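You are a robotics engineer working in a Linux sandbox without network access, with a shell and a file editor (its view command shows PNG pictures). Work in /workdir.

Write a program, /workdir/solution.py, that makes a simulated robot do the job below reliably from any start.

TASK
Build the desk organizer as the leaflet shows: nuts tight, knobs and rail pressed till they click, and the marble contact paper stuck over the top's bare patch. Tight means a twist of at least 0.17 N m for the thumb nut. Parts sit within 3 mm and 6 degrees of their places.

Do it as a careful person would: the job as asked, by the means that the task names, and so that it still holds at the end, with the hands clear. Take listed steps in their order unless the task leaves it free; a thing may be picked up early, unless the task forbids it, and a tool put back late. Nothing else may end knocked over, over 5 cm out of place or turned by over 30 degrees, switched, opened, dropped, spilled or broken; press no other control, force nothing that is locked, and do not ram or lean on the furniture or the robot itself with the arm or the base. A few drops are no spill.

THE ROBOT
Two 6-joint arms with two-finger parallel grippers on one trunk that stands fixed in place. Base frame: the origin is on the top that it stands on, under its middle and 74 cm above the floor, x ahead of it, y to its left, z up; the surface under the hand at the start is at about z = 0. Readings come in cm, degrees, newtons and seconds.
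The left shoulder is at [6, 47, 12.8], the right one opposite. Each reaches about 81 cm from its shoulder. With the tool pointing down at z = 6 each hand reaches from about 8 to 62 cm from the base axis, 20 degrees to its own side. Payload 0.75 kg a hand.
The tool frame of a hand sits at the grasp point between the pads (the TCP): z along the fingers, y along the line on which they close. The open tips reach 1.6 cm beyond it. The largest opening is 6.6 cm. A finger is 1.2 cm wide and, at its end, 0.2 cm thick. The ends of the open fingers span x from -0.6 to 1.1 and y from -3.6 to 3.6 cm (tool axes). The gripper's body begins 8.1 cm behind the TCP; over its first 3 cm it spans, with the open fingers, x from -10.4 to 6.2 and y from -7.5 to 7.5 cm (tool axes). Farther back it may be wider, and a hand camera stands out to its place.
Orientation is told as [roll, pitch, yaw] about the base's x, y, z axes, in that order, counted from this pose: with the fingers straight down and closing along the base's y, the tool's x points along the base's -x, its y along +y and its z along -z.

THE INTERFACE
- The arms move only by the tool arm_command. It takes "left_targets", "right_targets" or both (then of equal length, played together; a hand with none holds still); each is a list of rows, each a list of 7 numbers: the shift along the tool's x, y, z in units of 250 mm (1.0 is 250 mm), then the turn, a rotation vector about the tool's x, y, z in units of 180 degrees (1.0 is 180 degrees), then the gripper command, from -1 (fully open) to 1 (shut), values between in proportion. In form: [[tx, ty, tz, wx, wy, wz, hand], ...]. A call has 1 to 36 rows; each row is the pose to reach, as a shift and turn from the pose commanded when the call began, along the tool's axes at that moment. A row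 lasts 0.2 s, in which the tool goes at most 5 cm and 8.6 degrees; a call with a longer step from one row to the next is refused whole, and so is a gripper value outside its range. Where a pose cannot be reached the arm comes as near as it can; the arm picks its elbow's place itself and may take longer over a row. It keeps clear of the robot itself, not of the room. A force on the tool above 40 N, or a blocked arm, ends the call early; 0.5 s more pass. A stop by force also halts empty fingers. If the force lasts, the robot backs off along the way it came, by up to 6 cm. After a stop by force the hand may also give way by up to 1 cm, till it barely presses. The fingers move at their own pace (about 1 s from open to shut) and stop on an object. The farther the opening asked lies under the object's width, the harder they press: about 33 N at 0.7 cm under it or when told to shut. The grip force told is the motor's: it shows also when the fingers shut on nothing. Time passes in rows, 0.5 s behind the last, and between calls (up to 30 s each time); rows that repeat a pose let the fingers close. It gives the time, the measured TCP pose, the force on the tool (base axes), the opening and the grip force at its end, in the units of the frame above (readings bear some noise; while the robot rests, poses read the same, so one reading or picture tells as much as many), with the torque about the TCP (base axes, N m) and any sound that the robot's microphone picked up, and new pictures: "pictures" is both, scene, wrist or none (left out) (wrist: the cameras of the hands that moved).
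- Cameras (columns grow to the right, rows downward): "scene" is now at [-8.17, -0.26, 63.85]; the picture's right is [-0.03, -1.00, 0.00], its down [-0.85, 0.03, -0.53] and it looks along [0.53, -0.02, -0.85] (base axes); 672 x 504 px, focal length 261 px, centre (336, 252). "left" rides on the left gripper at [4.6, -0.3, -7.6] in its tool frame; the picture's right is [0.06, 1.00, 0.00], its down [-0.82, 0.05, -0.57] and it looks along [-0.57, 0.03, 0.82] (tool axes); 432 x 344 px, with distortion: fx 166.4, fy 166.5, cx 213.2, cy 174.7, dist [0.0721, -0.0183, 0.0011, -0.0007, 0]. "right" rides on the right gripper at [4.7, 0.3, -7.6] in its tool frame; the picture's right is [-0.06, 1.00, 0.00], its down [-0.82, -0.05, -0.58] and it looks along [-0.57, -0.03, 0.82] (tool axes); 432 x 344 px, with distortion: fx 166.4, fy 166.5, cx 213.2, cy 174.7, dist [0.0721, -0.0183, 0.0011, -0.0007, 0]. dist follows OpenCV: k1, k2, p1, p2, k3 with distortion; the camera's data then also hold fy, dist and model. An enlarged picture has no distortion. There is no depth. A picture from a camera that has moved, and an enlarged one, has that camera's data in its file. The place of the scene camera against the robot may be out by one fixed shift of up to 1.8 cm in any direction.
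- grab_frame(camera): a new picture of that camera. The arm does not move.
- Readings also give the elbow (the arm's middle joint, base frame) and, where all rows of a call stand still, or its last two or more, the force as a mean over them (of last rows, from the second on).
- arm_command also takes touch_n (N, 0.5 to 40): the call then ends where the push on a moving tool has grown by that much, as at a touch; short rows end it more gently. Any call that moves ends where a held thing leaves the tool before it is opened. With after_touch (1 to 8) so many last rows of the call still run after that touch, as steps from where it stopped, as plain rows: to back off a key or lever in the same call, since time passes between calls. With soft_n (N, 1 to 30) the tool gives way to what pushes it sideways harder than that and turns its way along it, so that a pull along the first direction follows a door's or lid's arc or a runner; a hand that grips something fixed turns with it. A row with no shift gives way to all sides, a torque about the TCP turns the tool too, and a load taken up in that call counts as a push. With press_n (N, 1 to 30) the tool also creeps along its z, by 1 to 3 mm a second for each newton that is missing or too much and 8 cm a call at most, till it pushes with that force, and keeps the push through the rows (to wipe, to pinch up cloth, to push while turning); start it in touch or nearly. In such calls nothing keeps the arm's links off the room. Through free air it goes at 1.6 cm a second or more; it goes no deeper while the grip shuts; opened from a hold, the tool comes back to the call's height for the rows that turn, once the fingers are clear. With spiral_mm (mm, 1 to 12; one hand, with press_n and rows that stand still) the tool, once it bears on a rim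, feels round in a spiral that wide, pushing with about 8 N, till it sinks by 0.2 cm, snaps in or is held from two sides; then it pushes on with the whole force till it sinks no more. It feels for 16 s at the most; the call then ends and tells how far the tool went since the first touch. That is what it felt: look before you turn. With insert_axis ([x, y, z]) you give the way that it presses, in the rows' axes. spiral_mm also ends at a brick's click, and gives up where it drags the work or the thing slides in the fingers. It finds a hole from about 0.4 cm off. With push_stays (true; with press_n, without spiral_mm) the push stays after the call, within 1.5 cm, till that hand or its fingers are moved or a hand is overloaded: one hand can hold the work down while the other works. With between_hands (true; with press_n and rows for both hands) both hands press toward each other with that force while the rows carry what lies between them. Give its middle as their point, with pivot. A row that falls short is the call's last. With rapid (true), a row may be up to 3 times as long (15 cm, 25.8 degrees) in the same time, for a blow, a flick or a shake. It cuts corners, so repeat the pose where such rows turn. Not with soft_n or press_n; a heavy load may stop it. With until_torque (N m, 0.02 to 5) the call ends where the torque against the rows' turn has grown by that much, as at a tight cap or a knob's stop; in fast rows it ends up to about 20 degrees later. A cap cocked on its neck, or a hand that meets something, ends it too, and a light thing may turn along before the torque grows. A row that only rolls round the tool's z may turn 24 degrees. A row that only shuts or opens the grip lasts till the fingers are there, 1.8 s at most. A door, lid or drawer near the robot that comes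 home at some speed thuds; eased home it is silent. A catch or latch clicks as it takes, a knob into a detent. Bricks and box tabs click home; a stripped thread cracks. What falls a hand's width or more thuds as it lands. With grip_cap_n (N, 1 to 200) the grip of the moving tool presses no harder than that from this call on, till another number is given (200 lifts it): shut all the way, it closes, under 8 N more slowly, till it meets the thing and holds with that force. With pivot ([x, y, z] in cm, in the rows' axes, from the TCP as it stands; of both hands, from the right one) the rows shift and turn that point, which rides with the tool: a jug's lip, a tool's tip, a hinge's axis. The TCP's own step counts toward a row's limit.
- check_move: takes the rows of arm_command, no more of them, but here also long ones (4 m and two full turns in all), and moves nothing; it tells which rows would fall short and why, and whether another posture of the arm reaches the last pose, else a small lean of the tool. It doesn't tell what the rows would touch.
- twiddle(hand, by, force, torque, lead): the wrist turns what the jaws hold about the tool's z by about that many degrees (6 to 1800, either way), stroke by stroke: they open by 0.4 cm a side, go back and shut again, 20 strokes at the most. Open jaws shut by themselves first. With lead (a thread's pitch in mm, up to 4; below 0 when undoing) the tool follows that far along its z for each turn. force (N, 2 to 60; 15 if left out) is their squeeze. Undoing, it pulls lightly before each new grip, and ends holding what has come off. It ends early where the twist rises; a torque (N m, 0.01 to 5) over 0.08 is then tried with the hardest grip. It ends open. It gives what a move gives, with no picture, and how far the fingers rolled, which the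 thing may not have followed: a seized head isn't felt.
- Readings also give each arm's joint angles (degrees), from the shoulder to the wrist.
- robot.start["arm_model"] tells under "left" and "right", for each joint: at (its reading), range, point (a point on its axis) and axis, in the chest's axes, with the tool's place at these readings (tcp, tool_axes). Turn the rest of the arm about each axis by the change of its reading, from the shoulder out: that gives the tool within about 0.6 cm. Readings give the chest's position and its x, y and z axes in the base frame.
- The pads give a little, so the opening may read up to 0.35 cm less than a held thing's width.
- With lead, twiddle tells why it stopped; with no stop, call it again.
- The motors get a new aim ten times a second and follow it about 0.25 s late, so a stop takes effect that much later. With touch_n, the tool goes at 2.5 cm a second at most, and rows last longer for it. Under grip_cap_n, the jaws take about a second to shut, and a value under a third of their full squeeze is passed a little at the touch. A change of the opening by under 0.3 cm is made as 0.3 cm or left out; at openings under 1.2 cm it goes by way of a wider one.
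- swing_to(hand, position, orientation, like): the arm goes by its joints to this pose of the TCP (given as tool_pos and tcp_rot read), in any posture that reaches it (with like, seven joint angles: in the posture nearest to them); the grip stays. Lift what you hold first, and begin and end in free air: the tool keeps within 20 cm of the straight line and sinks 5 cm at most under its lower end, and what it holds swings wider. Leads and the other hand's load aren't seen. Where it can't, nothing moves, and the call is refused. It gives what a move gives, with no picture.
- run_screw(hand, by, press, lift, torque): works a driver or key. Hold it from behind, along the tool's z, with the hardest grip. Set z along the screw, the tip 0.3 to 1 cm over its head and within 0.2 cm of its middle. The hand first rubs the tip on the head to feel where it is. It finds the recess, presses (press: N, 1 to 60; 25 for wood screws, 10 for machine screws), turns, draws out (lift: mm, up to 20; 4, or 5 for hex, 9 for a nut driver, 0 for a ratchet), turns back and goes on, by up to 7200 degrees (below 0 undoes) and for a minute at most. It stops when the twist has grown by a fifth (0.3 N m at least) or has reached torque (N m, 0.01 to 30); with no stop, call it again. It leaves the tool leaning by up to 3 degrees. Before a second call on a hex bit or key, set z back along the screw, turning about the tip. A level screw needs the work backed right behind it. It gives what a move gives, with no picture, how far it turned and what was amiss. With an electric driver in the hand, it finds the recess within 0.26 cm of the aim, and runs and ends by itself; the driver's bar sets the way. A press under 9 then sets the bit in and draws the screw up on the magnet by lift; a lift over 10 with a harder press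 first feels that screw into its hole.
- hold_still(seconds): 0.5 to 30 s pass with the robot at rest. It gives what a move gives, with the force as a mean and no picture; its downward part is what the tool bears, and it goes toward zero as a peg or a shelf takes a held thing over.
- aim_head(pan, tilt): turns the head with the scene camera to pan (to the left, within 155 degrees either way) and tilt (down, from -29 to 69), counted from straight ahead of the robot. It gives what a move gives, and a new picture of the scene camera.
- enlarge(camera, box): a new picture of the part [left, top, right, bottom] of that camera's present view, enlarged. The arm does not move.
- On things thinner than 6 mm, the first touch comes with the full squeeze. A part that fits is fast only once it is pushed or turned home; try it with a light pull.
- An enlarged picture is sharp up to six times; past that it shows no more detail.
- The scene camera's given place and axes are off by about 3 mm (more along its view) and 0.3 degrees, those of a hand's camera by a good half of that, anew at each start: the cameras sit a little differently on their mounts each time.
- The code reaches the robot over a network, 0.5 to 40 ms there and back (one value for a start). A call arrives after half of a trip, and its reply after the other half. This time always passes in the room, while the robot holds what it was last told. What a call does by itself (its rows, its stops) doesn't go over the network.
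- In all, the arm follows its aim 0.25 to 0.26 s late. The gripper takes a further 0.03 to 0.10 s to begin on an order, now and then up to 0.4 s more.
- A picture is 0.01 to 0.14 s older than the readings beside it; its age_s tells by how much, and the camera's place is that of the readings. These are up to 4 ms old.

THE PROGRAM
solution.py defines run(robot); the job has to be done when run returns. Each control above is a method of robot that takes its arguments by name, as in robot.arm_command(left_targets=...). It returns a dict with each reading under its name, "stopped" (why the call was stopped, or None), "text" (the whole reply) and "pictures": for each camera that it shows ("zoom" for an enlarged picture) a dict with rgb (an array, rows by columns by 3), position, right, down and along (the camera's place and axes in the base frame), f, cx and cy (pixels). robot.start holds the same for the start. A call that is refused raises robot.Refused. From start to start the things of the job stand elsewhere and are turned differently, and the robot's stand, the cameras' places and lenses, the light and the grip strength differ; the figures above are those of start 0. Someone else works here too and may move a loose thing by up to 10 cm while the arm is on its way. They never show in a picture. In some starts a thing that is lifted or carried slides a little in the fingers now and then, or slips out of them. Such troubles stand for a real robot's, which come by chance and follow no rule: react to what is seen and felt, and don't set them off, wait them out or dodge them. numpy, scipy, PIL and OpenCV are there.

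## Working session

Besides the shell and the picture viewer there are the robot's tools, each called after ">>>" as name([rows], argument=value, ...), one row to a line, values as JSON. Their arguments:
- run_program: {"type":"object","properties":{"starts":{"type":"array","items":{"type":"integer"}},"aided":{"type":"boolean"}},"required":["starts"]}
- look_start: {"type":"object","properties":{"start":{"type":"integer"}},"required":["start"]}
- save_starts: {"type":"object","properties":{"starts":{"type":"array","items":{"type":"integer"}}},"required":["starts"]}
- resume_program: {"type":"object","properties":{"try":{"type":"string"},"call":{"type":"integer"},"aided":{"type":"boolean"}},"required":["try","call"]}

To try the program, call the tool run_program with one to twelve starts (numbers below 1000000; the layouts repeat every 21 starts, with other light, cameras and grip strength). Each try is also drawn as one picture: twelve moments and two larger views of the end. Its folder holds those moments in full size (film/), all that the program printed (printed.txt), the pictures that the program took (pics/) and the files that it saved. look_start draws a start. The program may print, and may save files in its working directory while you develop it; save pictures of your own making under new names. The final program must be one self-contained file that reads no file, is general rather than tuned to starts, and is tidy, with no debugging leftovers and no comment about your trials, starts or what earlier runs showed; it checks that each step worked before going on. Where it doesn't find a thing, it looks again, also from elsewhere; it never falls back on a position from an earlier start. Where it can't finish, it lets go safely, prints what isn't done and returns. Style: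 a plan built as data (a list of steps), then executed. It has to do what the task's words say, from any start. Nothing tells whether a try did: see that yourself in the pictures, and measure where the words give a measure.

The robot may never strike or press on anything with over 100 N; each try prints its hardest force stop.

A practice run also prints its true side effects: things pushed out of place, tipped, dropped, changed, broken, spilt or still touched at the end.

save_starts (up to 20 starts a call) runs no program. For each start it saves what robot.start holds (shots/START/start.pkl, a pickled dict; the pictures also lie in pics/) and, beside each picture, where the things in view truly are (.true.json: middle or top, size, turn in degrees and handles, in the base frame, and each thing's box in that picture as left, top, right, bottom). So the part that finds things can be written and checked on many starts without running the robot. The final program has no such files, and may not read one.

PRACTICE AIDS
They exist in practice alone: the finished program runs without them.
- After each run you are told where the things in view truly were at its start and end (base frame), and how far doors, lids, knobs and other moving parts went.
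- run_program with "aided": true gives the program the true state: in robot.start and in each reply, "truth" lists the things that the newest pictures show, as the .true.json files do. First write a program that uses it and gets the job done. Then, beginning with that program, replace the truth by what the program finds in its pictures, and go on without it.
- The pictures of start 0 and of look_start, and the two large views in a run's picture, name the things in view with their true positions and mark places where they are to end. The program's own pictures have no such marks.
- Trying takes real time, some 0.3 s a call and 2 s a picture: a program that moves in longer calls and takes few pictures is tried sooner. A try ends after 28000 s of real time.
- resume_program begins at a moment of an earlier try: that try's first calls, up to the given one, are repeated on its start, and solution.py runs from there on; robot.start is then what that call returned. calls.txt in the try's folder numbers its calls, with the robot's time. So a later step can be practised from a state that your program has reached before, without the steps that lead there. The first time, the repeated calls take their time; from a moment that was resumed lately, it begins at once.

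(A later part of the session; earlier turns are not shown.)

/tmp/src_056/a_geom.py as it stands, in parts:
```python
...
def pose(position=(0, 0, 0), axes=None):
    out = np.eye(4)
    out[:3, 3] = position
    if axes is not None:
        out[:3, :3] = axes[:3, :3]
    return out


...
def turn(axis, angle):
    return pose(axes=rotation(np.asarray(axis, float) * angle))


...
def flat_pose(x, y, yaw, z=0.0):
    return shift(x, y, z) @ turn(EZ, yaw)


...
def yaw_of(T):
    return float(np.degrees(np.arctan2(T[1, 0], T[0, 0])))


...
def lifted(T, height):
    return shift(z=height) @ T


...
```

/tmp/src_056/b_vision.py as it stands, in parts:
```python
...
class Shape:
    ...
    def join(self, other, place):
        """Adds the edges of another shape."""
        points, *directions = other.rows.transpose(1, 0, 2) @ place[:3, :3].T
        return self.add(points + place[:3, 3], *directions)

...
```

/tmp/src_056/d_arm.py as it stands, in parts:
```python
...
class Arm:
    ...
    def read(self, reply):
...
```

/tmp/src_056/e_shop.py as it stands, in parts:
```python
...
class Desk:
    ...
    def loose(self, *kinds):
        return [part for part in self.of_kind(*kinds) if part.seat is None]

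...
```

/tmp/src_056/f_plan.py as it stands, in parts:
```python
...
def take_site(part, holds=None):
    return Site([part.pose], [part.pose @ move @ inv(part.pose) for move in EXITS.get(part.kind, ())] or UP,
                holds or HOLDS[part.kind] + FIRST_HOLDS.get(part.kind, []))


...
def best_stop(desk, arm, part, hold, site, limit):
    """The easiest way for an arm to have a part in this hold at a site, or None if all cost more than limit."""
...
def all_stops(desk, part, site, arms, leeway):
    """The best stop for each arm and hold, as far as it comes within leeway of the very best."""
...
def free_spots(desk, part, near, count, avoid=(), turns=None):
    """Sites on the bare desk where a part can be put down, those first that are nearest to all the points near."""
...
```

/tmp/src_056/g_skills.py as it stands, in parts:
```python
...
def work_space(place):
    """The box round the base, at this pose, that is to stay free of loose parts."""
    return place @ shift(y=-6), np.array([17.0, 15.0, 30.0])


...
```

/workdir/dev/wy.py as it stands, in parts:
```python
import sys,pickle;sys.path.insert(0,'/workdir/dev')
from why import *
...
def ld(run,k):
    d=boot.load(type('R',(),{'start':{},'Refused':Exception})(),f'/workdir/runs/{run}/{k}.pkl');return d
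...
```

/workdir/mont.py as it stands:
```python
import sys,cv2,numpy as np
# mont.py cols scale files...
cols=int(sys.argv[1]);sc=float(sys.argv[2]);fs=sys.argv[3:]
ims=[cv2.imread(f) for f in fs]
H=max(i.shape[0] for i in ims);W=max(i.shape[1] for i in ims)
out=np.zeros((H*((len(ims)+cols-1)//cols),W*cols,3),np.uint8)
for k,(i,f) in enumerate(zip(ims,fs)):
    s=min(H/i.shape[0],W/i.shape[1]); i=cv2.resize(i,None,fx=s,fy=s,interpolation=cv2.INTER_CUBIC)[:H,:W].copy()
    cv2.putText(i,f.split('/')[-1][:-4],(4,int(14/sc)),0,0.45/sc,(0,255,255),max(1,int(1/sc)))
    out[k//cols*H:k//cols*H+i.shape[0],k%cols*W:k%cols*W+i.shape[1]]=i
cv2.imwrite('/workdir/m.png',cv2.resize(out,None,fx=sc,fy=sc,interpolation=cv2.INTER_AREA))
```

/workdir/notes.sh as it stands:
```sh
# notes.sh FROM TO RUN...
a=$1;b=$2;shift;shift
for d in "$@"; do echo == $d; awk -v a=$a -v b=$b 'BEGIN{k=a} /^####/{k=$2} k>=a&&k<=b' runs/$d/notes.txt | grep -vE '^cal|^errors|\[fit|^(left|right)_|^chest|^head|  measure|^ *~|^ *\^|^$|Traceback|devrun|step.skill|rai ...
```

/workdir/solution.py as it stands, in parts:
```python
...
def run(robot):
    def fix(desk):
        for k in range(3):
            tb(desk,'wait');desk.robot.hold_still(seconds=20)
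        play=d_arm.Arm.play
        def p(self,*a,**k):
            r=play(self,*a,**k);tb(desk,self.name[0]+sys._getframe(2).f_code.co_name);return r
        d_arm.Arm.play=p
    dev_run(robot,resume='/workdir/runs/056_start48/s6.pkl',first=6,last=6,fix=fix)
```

```bash
cd /workdir; ls runs/056_start55/snap/*.png | head -6 | tr '\n' ' '; sh notes.sh 6 6 056_start55 056_start51 | grep -vE "lined|^ *(return|raise)" | cut -c1-110 | head -32; F=($(ls runs/056_start55/snap/*.png)); G=($(ls runs/056_start57/snap/*.png)); python3 mont.py 2 0.9 ${F[2]} ${F[3]} runs/056_start57/film/11*.png runs/056_start58/film/11*.png
```

```text
runs/056_start55/snap/135_fail.png runs/056_start55/snap/158_fail.png runs/056_start55/snap/181_fail.png runs/056_start55/snap/230_fail.png runs/056_start55/snap/250_fail.png runs/056_start55/snap/270_fail.png == 056_start55
#### 6 lay the top on call 374 t 460.1 real 943 cpu 89
leg top True left 2.68 .44 [7.84 13.75 98.35 30.99 69.89 -102.24] [35.74 54.16 61.64 69.41 105.6 -36.93] []
 gripped top .74 [.02 -.12 .15 .32 -.16 .08]
 seen [.03 .2 2.83 8.13 .83 .]
 seen [.02 .01 2.21 7.95 -.08 -.15]
 seen [-.07 .03 .89 9.27 .08 .07]
 studs [array([-.07, .02, .9]), array([-.07, .05, .88])]
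 sits top [.16 .37 2.53] .98
 TRUE top [-3.4 . 7.4] yaw 0 tilt 3 [6.5, 8.3]
reach top left .0 [61.55 27.34 76.89 -.79 74.49 .56] []
 sits top [.17 .35 2.54] .98
 sits2 top [.17 .35 2.68] .99
 inspect(desk, step, step.proud)
d_arm.Trouble: the top sits 4 mm and 3 degrees off its place
 TRUE top [-3.4 .1 7.4] yaw 0 tilt 3 [6.5, 8.3]
 sits top [.17 .34 2.58] .99
 TRUE top [-3.4 .1 7.4] yaw 0 tilt 3 [6.5, 8.3]
reach top left .06 [60.21 25.57 79.92 .98 71.23 58.71] []
 sits top [.16 .35 2.56] .98
 sits2 top [.16 .35 2.68] .99
 inspect(desk, step, step.proud)
d_arm.Trouble: the top sits 4 mm and 3 degrees off its place
 TRUE top [-3.4 .1 7.4] yaw 0 tilt 3 [6.5, 8.3]
 sits top [.16 .34 2.57] .98
 TRUE top [-3.4 .1 7.4] yaw 0 tilt 3 [6.5, 8.3]
reach top left .06 [60.96 25.54 79.91 .96 71.23 -60.55] []
 sits top [.16 .34 2.53] .99
 sits2 top [.16 .35 2.66] .99
 inspect(desk, step, step.proud)
d_arm.Trouble: the top sits 4 mm and 3 degrees off its place
 TRUE top [-3.4 .1 7.4] yaw 0 tilt 3 [6.5, 8.3]
```

View /workdir/m.png

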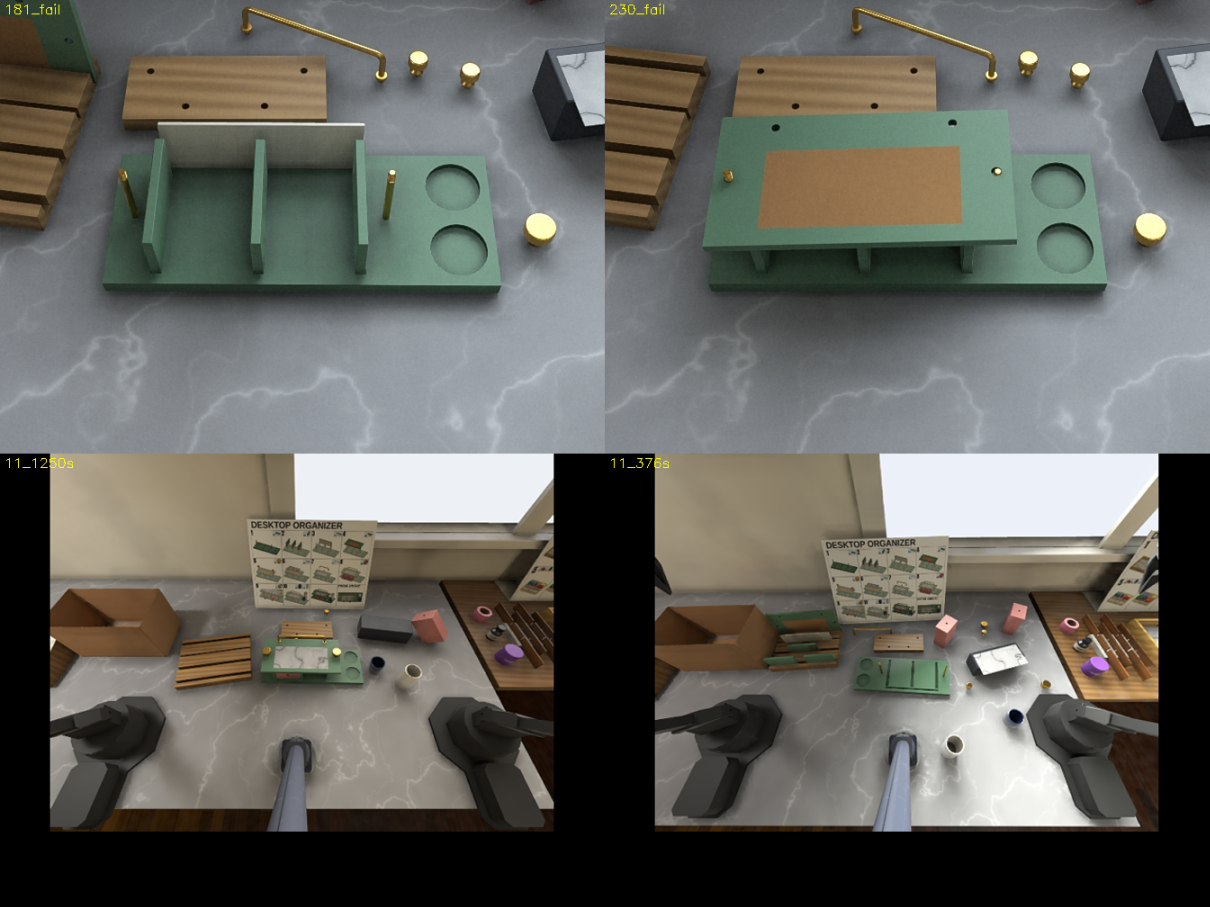

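```bash
cd /workdir; sh notes.sh 7 13 056_start57 | grep -E "^leg|park|gone|tried|TRUE dr|^d_arm|####" | cut -c1-125 | head -36; sh notes.sh 15 15 056_start59 | grep -vE "^ *(return|raise|job|self|park\(|pick|arm)|lined|tried" | cut -c1-125 | head -64
```

```text
#### 7 start the left nut call 298 t 380.1 real 847 cpu 94
leg nut True left 2.12 .0 [81.79 32.05 83.97 -.03 67.82 51.25] [59.55 19.28 89.66 -.01 74.83 -2.53] []
#### 8 start the right nut call 392 t 493.6 real 1021 cpu 98
leg nut True right .76 .0 [-15. -15.9 150.48 3.95 43.5 2.47] [59.27 13.54 97.35 4.04 67.03 2.77] []
#### 9 tighten the nuts call 488 t 607.0 real 1229 cpu 102
#### 10 stick the paper over the patch call 638 t 783.0 real 1585 cpu 104
leg paper True right 2.16 .05 [-10.78 -7.63 158.95 108.08 47.34 -75.37] [77.42 .4 123.87 -49.11 29.15 131.47] []
#### 11 press the rail in call 698 t 875.6 real 1747 cpu 110
leg rail True left .16 .11 [47.65 31.31 81.43 -9.84 58.73 36.03] [57.99 32.34 66.31 8.82 72.89 -36.51] []
#### 12 slide the left drawer in call 751 t 942.3 real 1852 cpu 115
leg drawer False right 5.55 .0 [-8.07 -5.81 122.25 3.94 61.64 -56.57] [86.34 .13 114.96 4.01 62.75 148.81] []
d_arm.Trouble: the right arm was stopped: stopped in row 9 (right hand): the held thing left the tool; the commanded pose is 
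 TRUE drawer [18.59 -16.58 4.9] yaw -56 tilt 0 [.0, 9.7]
 TRUE drawer [39.28 12.79 5.7] yaw -37 tilt 47 [-.1, 11.6]
gone {'drawer'}
 tried drawer .48 [43.69 -64.33 2.] [('drawer', .23), ('drawer', .21), ('drawer', .25)]
 tried drawer .46 [-2.74 -64.13 2.] [('drawer', .65), ('drawer', .55), ('drawer', .68), ('drawer', .71), ('drawer', .48), ('d
 tried drawer .45 [28.67 -68.06 2.] [('drawer', .34), ('drawer', .33), ('drawer', .24), ('drawer', .2)]
 tried drawer .44 [-.78 -65.43 2.] [('drawer', .39), ('drawer', .29), ('drawer', .27), ('drawer', .33)]
 tried drawer .43 [39.86 -48.14 2.] [('drawer', .23)]
 tried drawer .43 [43.48 -47.14 2.] [('drawer', .26), ('drawer', .3), ('drawer', .24), ('drawer', .2)]
leg drawer True right 1.59 .0 [-109.59 -21.42 149.18 3.65 50.24 -16.29] [75.83 35.44 68.61 4.02 73.83 -9.89] []
 tried drawer .47 [-.71 -61.47 2.] [('drawer', .25), ('drawer', .25), ('drawer', .24), ('drawer', .16), ('drawer', .19), ('dr
 tried drawer .46 [4.57 -64.49 2.] [('drawer', .49), ('drawer', .43), ('drawer', .41), ('drawer', .5), ('drawer', .47), ('dra
 tried drawer .44 [3.07 -66.4 2.] [('drawer', .19), ('drawer', .18), ('drawer', .17), ('drawer', .26), ('drawer', .12), ('dra
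 tried drawer .44 [7.68 -60.96 2.] [('drawer', .44), ('drawer', .39), ('drawer', .45), ('drawer', .63), ('drawer', .45), ('dr
 tried drawer .43 [7.35 -63.98 2.] [('drawer', .53)]
 tried drawer .43 [6.15 -59.3 2.] [('drawer', .42), ('drawer', .44), ('drawer', .41), ('drawer', .36)]
d_arm.Trouble: the drawer is not where it was
 TRUE drawer [18.59 -16.58 4.9] yaw -56 tilt 0 [.0, 9.7]
 TRUE drawer [39.28 12.79 5.7] yaw -37 tilt 47 [-.1, 11.6]
leg drawer False right 5.45 .0 [80.6 -16.14 132.36 4.03 61.63 50.38] [79.55 22.66 82.96 4.01 72.23 102.04] []
d_arm.Trouble: the right arm was stopped: stopped in row 4 (right hand): the held thing left the tool; the commanded pose is 
 TRUE drawer [19.19 -16.27 4.9] yaw -57 tilt 0 [.0, 9.7]
 TRUE drawer [39.28 12.79 5.7] yaw -37 tilt 47 [-.1, 11.6]
gone {'drawer'}
== 056_start59
#### 15 press the right knob in call 1126 t 1516.5 real 2828 cpu 191
leg knob True right 4.15 2.46 [52.45 19.79 117.26 -77.39 27.71 -74.61] [85.02 39.88 75.84 -48.35 72.41 106.25] []
 gripped knob 1.61 [-.01 .06 .03 .02 .22 .27]
 seen [-.03 .07 1.94 -.24 .79 -.12]
 seen [-.06 -.02 .68 -.08 -.47 -.11]
reach top left .02 [60.84 33.65 66.86 -2.06 78.68 31.11] []
 seen [-.04 -.07 .93 .37 -.65 -.03]
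 feel [-.05 -.15 .46]
 feel [-.05 -.15 .46]
 feel [-.05 -.15 .46]
 feel [-.05 -.15 .46]
 press 3 [23.44 3.1 4.81] [-3.2, 1.7, -1.4] 
 press 6 [23.46 3.07 4.81] [-6.0, -3.2, -2.5] 
 press 8 [23.5 3.08 4.86] [-7.1, 2.0, -1.3] 
 press 10 [23.53 3.09 4.95] [-9.2, 1.4, -.9] 
 press 12 [23.54 3.08 4.97] [-11.4, -5.6, -3.6] 
 seen [.02 -.24 .56 .44 -1.91 1.]
 press 6 [23.47 3.13 5.06] [-5.1, -1.1, -1.4] 
 press 10 [23.57 3.13 5.22] [-9.6, -3.3, -3.8] 
 press 13 [23.58 3.14 5.22] [-12.3, 4.2, -3.0] 
 press 15 [23.59 3.13 5.22] [-12.3, 4.0, -2.2] 
 seen [.19 -.09 .5 1.37 -2.3 1.7]
d_arm.OutOfReach: the right arm was stopped: it fell short
 TRUE knob [.81 -6.08 4.5] yaw 1 tilt 93 [3.4, 5.6]
 TRUE knob [-7.61 -5.57 4.] yaw -180 tilt 90 [2.8, 5.1]
d_arm.Trouble: the knob or its seat is not to be seen
 TRUE knob [.54 -10.33 4.4] yaw -2 tilt 90 [3.3, 5.5]
 TRUE knob [-7.5 -5.74 4.] yaw -180 tilt 90 [2.8, 5.1]
d_arm.Trouble: the knob or its seat is not to be seen
 TRUE knob [.74 -10.23 4.2] yaw -1 tilt 91 [3.0, 5.3]
 TRUE knob [-7.5 -5.74 4.] yaw -180 tilt 90 [2.8, 5.1]
 seen [.41 -.23 4.29 3.5 3.17 -.16]
 seen [-.11 .14 .92 .08 -.11 -.1]
reach top left .13 [57.66 27.46 78.4 6.11 60.28 -30.12] []
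 seen [-.28 .24 .44 -.56 -2.03 -1.81]
 feel [.03 -.22 .18]
 feel [.03 -.22 .18]
 feel [.03 -.22 .18]
 feel [.03 -.22 .18]
 press 3 [27.12 1.35 5.15] [-.7, 3.6, -1.5] 
 press 6 [27.16 1.34 5.16] [-5.6, 3.8, -1.2] 
 press 8 [27.16 1.33 5.18] [-9.2, 1.1, -1.1] 
 press 10 [27.22 1.37 5.27] [-9.8, 6.3, -.9] 
 press 12 [27.26 1.38 5.32] [-12.0, 6.0, -2.6] 
 seen [.28 -.31 .15 .53 -.56 .96]
 press 6 [27.17 1.67 5.2] [-6.2, -1.6, -1.5] 
 press 10 [27.21 1.68 5.27] [-9.4, 2.0, -1.2] 
 press 13 [27.25 1.67 5.31] [-12.2, 1.7, -1.2] 
 press 15 [27.29 1.68 5.32] [-12.8, 6.5, -1.1] 
 seen [.05 .03 .14 2.17 .38 1.18]
 press 8 [27.23 1.68 5.38] [-7.5, -.3, .3] 
 press 13 [27.28 1.7 5.44] [-11.7, 5.7, -1.1] 
 press 17 [27.3 1.7 5.43] [-15.3, .2, -2.4] 
 press 20 [27.33 1.7 5.42] [-18.2, 7.8, -.4] 
 seen [.11 .13 .15 3.24 .27 1.98]
d_arm.Trouble: the knob did not click
 TRUE knob [.98 -6.24 4.7] yaw 2 tilt 100 [3.2, 6.1]
 TRUE knob [-7.5 -5.64 4.] yaw -180 tilt 90 [2.8, 5.1]
park knob [27.67 -55.13] [27.5 -42.]
d_arm.Trouble: no knob is in sight and within reach
 TRUE knob [44.7 -12.37 1.3] yaw 10 tilt 180 [.0, 2.6]
 TRUE knob [-7.5 -5.64 4.] yaw -180 tilt 90 [2.8, 5.1]
gone {'knob'}
```

```bash
cd /workdir; cat > /tmp/st3.py <<'E'
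import re,glob,sys
import numpy as np
n=lambda s:[float(x) for x in re.findall(r'-?\d+\.?\d*',s)]
for d in sorted(glob.glob(sys.argv[1])):
    try: L=open(d+'/notes.txt').read().split('\n')
    except: continue
    k=0;out=[];P=[];f=None
    for i,l in enumerate(L+['####  99']):
        s=l.strip()
        if P and not s.startswith('press'):
            dv=np.subtract(P[-1][1:4],P[0][1:4]);out.append(f"{arm}{q:.0f} f{f:.2f} F{P[-1][0]:.0f}{'!' if snap else '?'} dy{dv[1]:.2f} dz{dv[2]:.2f};");P=[]
        if l.startswith('####'): k=int(l.split()[1])
        if k in(14,15):
            if s.startswith('leg knob True'): arm=s.split()[3][0].upper();q=n(s)[13]
            if s.startswith('feel'): f=n(s)[2]
            if s.startswith('press'): P.append(n(s));snap='snap' in s
    if out: print(d[5:].replace('_start',' '),' '.join(out).replace('0.','.')[:230])
E
python3 /tmp/st3.py 'runs/05[56]_*'
```

```text
055 2 L-54 f.25 F12! dy.05 dz.07; R84 f.46 F12? dy.01 dz.07; R84 f.46 F15? dy.00 dz.01; R84 f.46 F20! dy.08 dz.19;
055 28 R93 f.35 F12! dy.01 dz.00;
055 3 L-28 f.35 F10! dy-.04 dz.13; L99 f.02 F10! dy.02 dz.02;
055 31 R106 f.40 F8! dy-.09 dz-.21; L92 f.37 F10! dy.06 dz.13;
055 33 L-46 f.25 F10! dy.00 dz-.03; R81 f.39 F8! dy.03 dz-.01;
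055 35 L-62 f.34 F10! dy.00 dz-.10; R98 f.43 F8! dy.01 dz-.01;
055 5 R108 f.05 F10! dy-.01 dz.04; R-31 f.45 F12? dy-.06 dz.03; R-31 f.45 F15? dy.06 dz.11; R-31 f.45 F20? dy.04 dz.13; R-31 f.36 F8! dy.03 dz.19;
056 42 L144 f.32 F12! dy-.01 dz.04; L99 f.34 F10! dy.02 dz.06;
056 43 L-54 f.26 F10! dy-.13 dz.05; R93 f.32 F8! dy.05 dz.05;
056 46 L-83 f.50 F8! dy-.06 dz.00; R-54 f.42 F10! dy-.06 dz.07;
056 48 L-73 f.43 F8! dy-.05 dz.07;
056 50 L-42 f.18 F8! dy-.02 dz.04; L-72 f.32 F10! dy.03 dz.03;
056 51 L-44 f.28 F10! dy.02 dz.08; L25 f.26 F8! dy-.09 dz.04;
056 59 L-63 f.39 F10! dy-.03 dz.16; R106 f.46 F12? dy-.02 dz.16; R106 f.46 F15? dy.00 dz.16; R106 f.18 F12? dy.03 dz.17; R106 f.18 F15? dy.01 dz.12; R106 f.18 F20? dy.02 dz.04;
056 60 L-50 f.38 F12! dy-.02 dz.21; R112 f.23 F10! dy.02 dz.02;
```

```bash
cd /tmp; cat /workdir/dev/wy.py | head -30; cat > /tmp/k1.py <<'E'
import sys;sys.argv=sys.argv[:1]+['0'];sys.path.insert(0,'/workdir/dev')
from wy import *
import time
for run in ('056_start48','056_start59','055_start28'):
    desk=ld(run,'end')
    for part in desk.loose('knob'):
        print(run,part.pose[:3,3].round(1),part.pose[:3,2].round(2),part.toppled)
        t=time.time()
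        takes=all_stops(desk,part,take_site(part,RIGHTING['knob']),desk.arms,4)
        print([(s.arm.name,RIGHTING['knob'].index(s.hold),round(s.cost,1),[b.kind for b in s.blockers]) for s in takes])
        turns=[turn(EZ,yaw)@lifted(FALLEN['knob'][0],0.2) for yaw in (-90,-60,-120)]
        spots=free_spots(desk,part,[part.pose[:3,3]],20,[(desk.base.pose,[21,12,30]),(part.pose,[3,3,3])],turns)
        print([s.places[0][:2,3].round().tolist() for s in spots])
        for k,h in enumerate(RIGHTING['knob']):
            print(k,[sum(bool(best_stop(desk,a,part,h,s,25)) for s in spots) for a in desk.arms],end=' ')
        print(time.time()-t)
E
python3 /tmp/k1.py 2>&1 | cut -c1-330 | tail -20
```

```text
import sys,pickle;sys.path.insert(0,'/workdir/dev')
from why import *
import boot
def ld(run,k):
    d=boot.load(type('R',(),{'start':{},'Refused':Exception})(),f'/workdir/runs/{run}/{k}.pkl');return d
if __name__=='__main__':
  k=int(sys.argv[1])
  for run in sys.argv[2:]:
    d=ld(run,f's{k}');st=PLAN[k];site=seat_site(st.kind,d.base.pose@st.seat)
    print(run,d.base.pose[:2,3],yaw_of(d.base.pose),d.left.errors[:6])
    for p in d.loose(st.kind): print(' take',p.pose[:3,3]);why(d,p,take_site(p))
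    print(' leave');why(d,p,site)
    print([(p.kind,p.pose[:2,3].round().tolist(),round(yaw_of(p.pose))) for p in d.of_kind(*FURNITURE)])
056_start48 [ 54.5 -11.8   2.6] [ 0.  0. -1.] True
[('right', 0, np.float64(1.3), []), ('right', 2, np.float64(2.2), []), ('right', 1, np.float64(2.7), [])]
[[48.0, -30.0], [48.0, -34.0], [48.0, -40.0], [29.0, -33.0], [34.0, -28.0], [48.0, 21.0], [32.0, -38.0], [23.0, -32.0], [14.0, -12.0], [16.0, -4.0], [14.0, -20.0], [16.0, 3.0], [16.0, -28.0], [48.0, 28.0], [24.0, -39.0], [16.0, 12.0], [17.0, 22.0], [20.0, 33.0], [10.0, 30.0]]
0 [0, 0] 1 [0, 0] 2 [0, 0] 3 [1, 3] 4 [8, 8] 5 [10, 12] 6 [9, 13] 7 [9, 14] 8 [9, 14] 9 [9, 14] 27.616759538650513
056_start59 [ 24.1 -42.1   2.6] [ 0.  0. -1.] True
[('right', 0, np.float64(1.8), []), ('right', 1, np.float64(2.9), []), ('right', 2, np.float64(3.3), [])]
[[35.0, -42.0], [24.0, -34.0], [34.0, -38.0], [20.0, -30.0], [40.0, -42.0], [14.0, -30.0], [35.0, -32.0], [23.0, -26.0], [35.0, -24.0], [17.0, -22.0], [46.0, -42.0], [14.0, -15.0], [14.0, -6.0], [14.0, 3.0], [12.0, 12.0], [11.0, 21.0], [48.0, 15.0], [17.0, 28.0], [48.0, 26.0]]
0 [0, 0] 1 [0, 0] 2 [0, 0] 3 [2, 9] 4 [5, 14] 5 [7, 14] 6 [7, 15] 7 [8, 15] 8 [8, 15] 9 [8, 15] 27.00735092163086
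055_start28 [49.  34.3  2.6] [ 0.  0. -1.] True
[('left', 0, np.float64(1.3), []), ('left', 1, np.float64(1.4), []), ('left', 2, np.float64(1.9), [])]
[[40.0, 34.0], [48.0, 24.0], [40.0, 30.0], [42.0, 26.0], [44.0, 35.0], [48.0, 18.0], [35.0, 34.0], [36.0, 26.0], [48.0, 10.0], [10.0, 27.0], [10.0, 20.0], [14.0, 10.0], [14.0, 2.0], [48.0, -16.0], [12.0, -8.0], [48.0, -26.0], [10.0, -16.0], [42.0, -33.0], [22.0, -28.0], [11.0, -27.0]]
0 [0, 0] 1 [0, 0] 2 [0, 0] 3 [6, 3] 4 [12, 6] 5 [15, 9] 6 [14, 8] 7 [15, 9] 8 [15, 9] 9 [15, 9] 28.541934728622437
```

```bash
cd /tmp; (cd /workdir; sh notes.sh 1 1 056_start58 056_start53| grep -E "^trial|^leg|park |==" | sed 's/\[[^]]*\] \[[^]]*\] \[/[/' | cut -c1-110 | awk '/^trial/{printf "%s;",substr($0,7); next}{print}' | cut -c1-400 | head -16); cat > /tmp/k2.py <<'E'
import sys;sys.argv=sys.argv[:1]+['0'];sys.path.insert(0,'/workdir/dev')
from wy import *
import time
desk=ld('056_start58','end')
print([(p.kind,p.pose[:2,3].round().tolist(),round(yaw_of(p.pose))) for p in desk.parts if p.kind not in PANELS])
part=min(desk.loose('drawer'),key=lambda p:p.pose[0,3])
takes=all_stops(desk,part,take_site(part),desk.arms,4)
print([(s.arm.name,HOLDS['drawer'].index(s.hold),round(float(s.cost),1),[b.kind for b in s.blockers]) for s in takes][:8])
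for T in (flat_pose(24,6,-90),flat_pose(18,-1,-90)):
  spots=free_spots(desk,part,[part.pose[:3,3]],20,[work_space(T)])
  print([s.places[0][:2,3].round().tolist() for s in spots])
E
python3 /tmp/k2.py 2>&1 | cut -c1-700 | tail -20
```

```text
== 056_start58
[22.51 .54] 86.53 [78.35];[24. 1.] -90.0 [85.55];[24. -2.] -90.0 [88.98];[24. 4.] -90.0 [84.1];[22. -4.] -90.0 [79.87];[21. 1.] -90.0 [81.47];[21. 4.] -90.0 [68.92];[20. -2.] -90.0 [82.72];[25. -5.] -90.0 [69.36];[18. 1.] -90.0 [81.74];[19. -5.] -90.0 [80.21];[18. 4.] -90.0 [65.55];[17. -2.] -90.0 [85.07];[18. 7.] -90.0 [41.66];[17. 10.] -90.0 [40.64];[22. -3.] -75.0 [55.59];[22. 5.] -105.0 [61.53
park knob [35.56 -26.64] [39.5 -30.]
leg base True right 9.4 .0 ['short cup', 'drawer']
park short cup [10.86 -7.86] [8. -31.5]
leg base True right 5.4 .0 ['drawer']
[22.51 .54] 86.52 [78.35];[24. 1.] -90.0 [85.55];[24. -2.] -90.0 [88.98];[24. 4.] -90.0 [84.1];[22. -4.] -90.0 [79.87];[21. 1.] -90.0 [81.47];[21. 4.] -90.0 [68.92];[20. -2.] -90.0 [82.72];[25. -5.] -90.0 [69.36];[18. 1.] -90.0 [81.74];[19. -5.] -90.0 [80.21];[18. 4.] -90.0 [65.55];[17. -2.] -90.0 [85.07];[18. 7.] -90.0 [41.66];[17. 10.] -90.0 [40.64];[22. -3.] -75.0 [55.59];[22. 5.] -105.0 [61.53
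[22.51 .54] 86.53 [78.35];[24. 1.] -90.0 [85.55];[24. -2.] -90.0 [88.98];[24. 4.] -90.0 [84.1];[22. -4.] -90.0 [79.87];[21. 1.] -90.0 [81.47];[21. 4.] -90.0 [68.92];[20. -2.] -90.0 [82.72];[25. -5.] -90.0 [69.36];[18. 1.] -90.0 [81.74];[19. -5.] -90.0 [80.21];[18. 4.] -90.0 [65.55];[17. -2.] -90.0 [85.07];[18. 7.] -90.0 [41.66];[17. 10.] -90.0 [40.64];[22. -3.] -75.0 [55.59];[22. 5.] -105.0 [61.53
[22.51 .54] 86.53 [78.35];[24. 1.] -90.0 [85.55];[24. -2.] -90.0 [88.98];[24. 4.] -90.0 [84.1];[22. -4.] -90.0 [79.87];[21. 1.] -90.0 [81.47];[21. 4.] -90.0 [68.92];[20. -2.] -90.0 [82.72];[25. -5.] -90.0 [69.36];[18. 1.] -90.0 [81.74];[19. -5.] -90.0 [80.21];[18. 4.] -90.0 [65.55];[17. -2.] -90.0 [85.07];[18. 7.] -90.0 [41.66];[17. 10.] -90.0 [40.64];[22. -3.] -75.0 [55.59];[22. 5.] -105.0 [61.53
[22.51 .54] 86.52 [78.35];[24. 1.] -90.0 [85.55];[24. -2.] -90.0 [88.98];[24. 4.] -90.0 [84.1];[22. -4.] -90.0 [79.87];[21. 1.] -90.0 [81.47];[21. 4.] -90.0 [68.92];[20. -2.] -90.0 [82.72];[25. -5.] -90.0 [69.36];[18. 1.] -90.0 [81.74];[19. -5.] -90.0 [80.21];[18. 4.] -90.0 [65.55];[17. -2.] -90.0 [85.07];[18. 7.] -90.0 [41.66];[17. 10.] -90.0 [40.64];[22. -3.] -75.0 [55.59];[22. 5.] -105.0 [61.53
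[22.51 .54] 86.52 [78.35];[24. 1.] -90.0 [85.55];[24. -2.] -90.0 [88.98];[24. 4.] -90.0 [84.1];[22. -4.] -90.0 [79.87];[21. 1.] -90.0 [81.47];[21. 4.] -90.0 [68.92];[20. -2.] -90.0 [82.72];[25. -5.] -90.0 [69.36];[18. 1.] -90.0 [81.74];[19. -5.] -90.0 [80.21];[18. 4.] -90.0 [65.55];[17. -2.] -90.0 [85.07];[18. 7.] -90.0 [41.66];[17. 10.] -90.0 [40.64];[22. -3.] -75.0 [55.59];[22. 5.] -105.0 [61.53
[22.51 .54] 86.52 [78.35];[24. 1.] -90.0 [85.55];[24. -2.] -90.0 [88.98];[24. 4.] -90.0 [84.1];[22. -4.] -90.0 [79.87];[21. 1.] -90.0 [81.47];[21. 4.] -90.0 [68.92];[20. -2.] -90.0 [82.72];[25. -5.] -90.0 [69.36];[18. 1.] -90.0 [81.74];[19. -5.] -90.0 [80.21];[18. 4.] -90.0 [65.55];[17. -2.] -90.0 [85.07];[18. 7.] -90.0 [41.66];[17. 10.] -90.0 [40.64];[22. -3.] -75.0 [55.59];[22. 5.] -105.0 [61.53
== 056_start53
[17.14 10.9] -89.99 [19.71];[30. 1.] -90.0 [22.69];[30. -2.] -90.0 [24.27];[28. 3.] -90.0 [21.34];[27. .] -90.0 [20.91];
[('base', [23.0, 1.0], 87), ('leaflet', [47.0, 5.0], -87), ('rack', [40.0, 36.0], -85), ('bag', [32.0, 62.0], -89), ('block', [35.0, 2.0], -90), ('stand', [27.0, -31.0], -74), ('paper', [26.0, -31.0], -75), ('drawer', [38.0, -15.0], -38), ('drawer', [43.0, -41.0], 155), ('nut', [44.0, -31.0], 0), ('knob', [40.0, -30.0], 165), ('short cup', [8.0, -32.0], 150), ('tall cup', [0.0, -13.0], 0), ('nut', [19.0, -46.0], 0), ('knob', [18.0, -21.0], 0), ('rail', [40.0, 12.0], -90)]
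[('right', 9, 0.1, []), ('right', 8, 0.1, []), ('right', 11, 0.2, []), ('right', 6, 0.2, []), ('right', 7, 0.3, []), ('right', 10, 0.3, []), ('right', 13, 0.6, []), ('right', 4, 0.6, [])]
[[40.0, -16.0], [35.0, -18.0], [40.0, -21.0], [41.0, -12.0], [35.0, -24.0], [46.0, -22.0], [16.0, -27.0], [10.0, -21.0], [18.0, 30.0], [11.0, 30.0]]
[[38.0, -16.0], [36.0, -21.0], [38.0, -12.0], [34.0, -15.0], [42.0, -15.0], [42.0, -21.0], [35.0, -26.0], [47.0, -26.0], [16.0, -27.0], [8.0, -24.0], [16.0, 26.0], [8.0, 22.0], [20.0, 33.0], [10.0, 32.0]]
```

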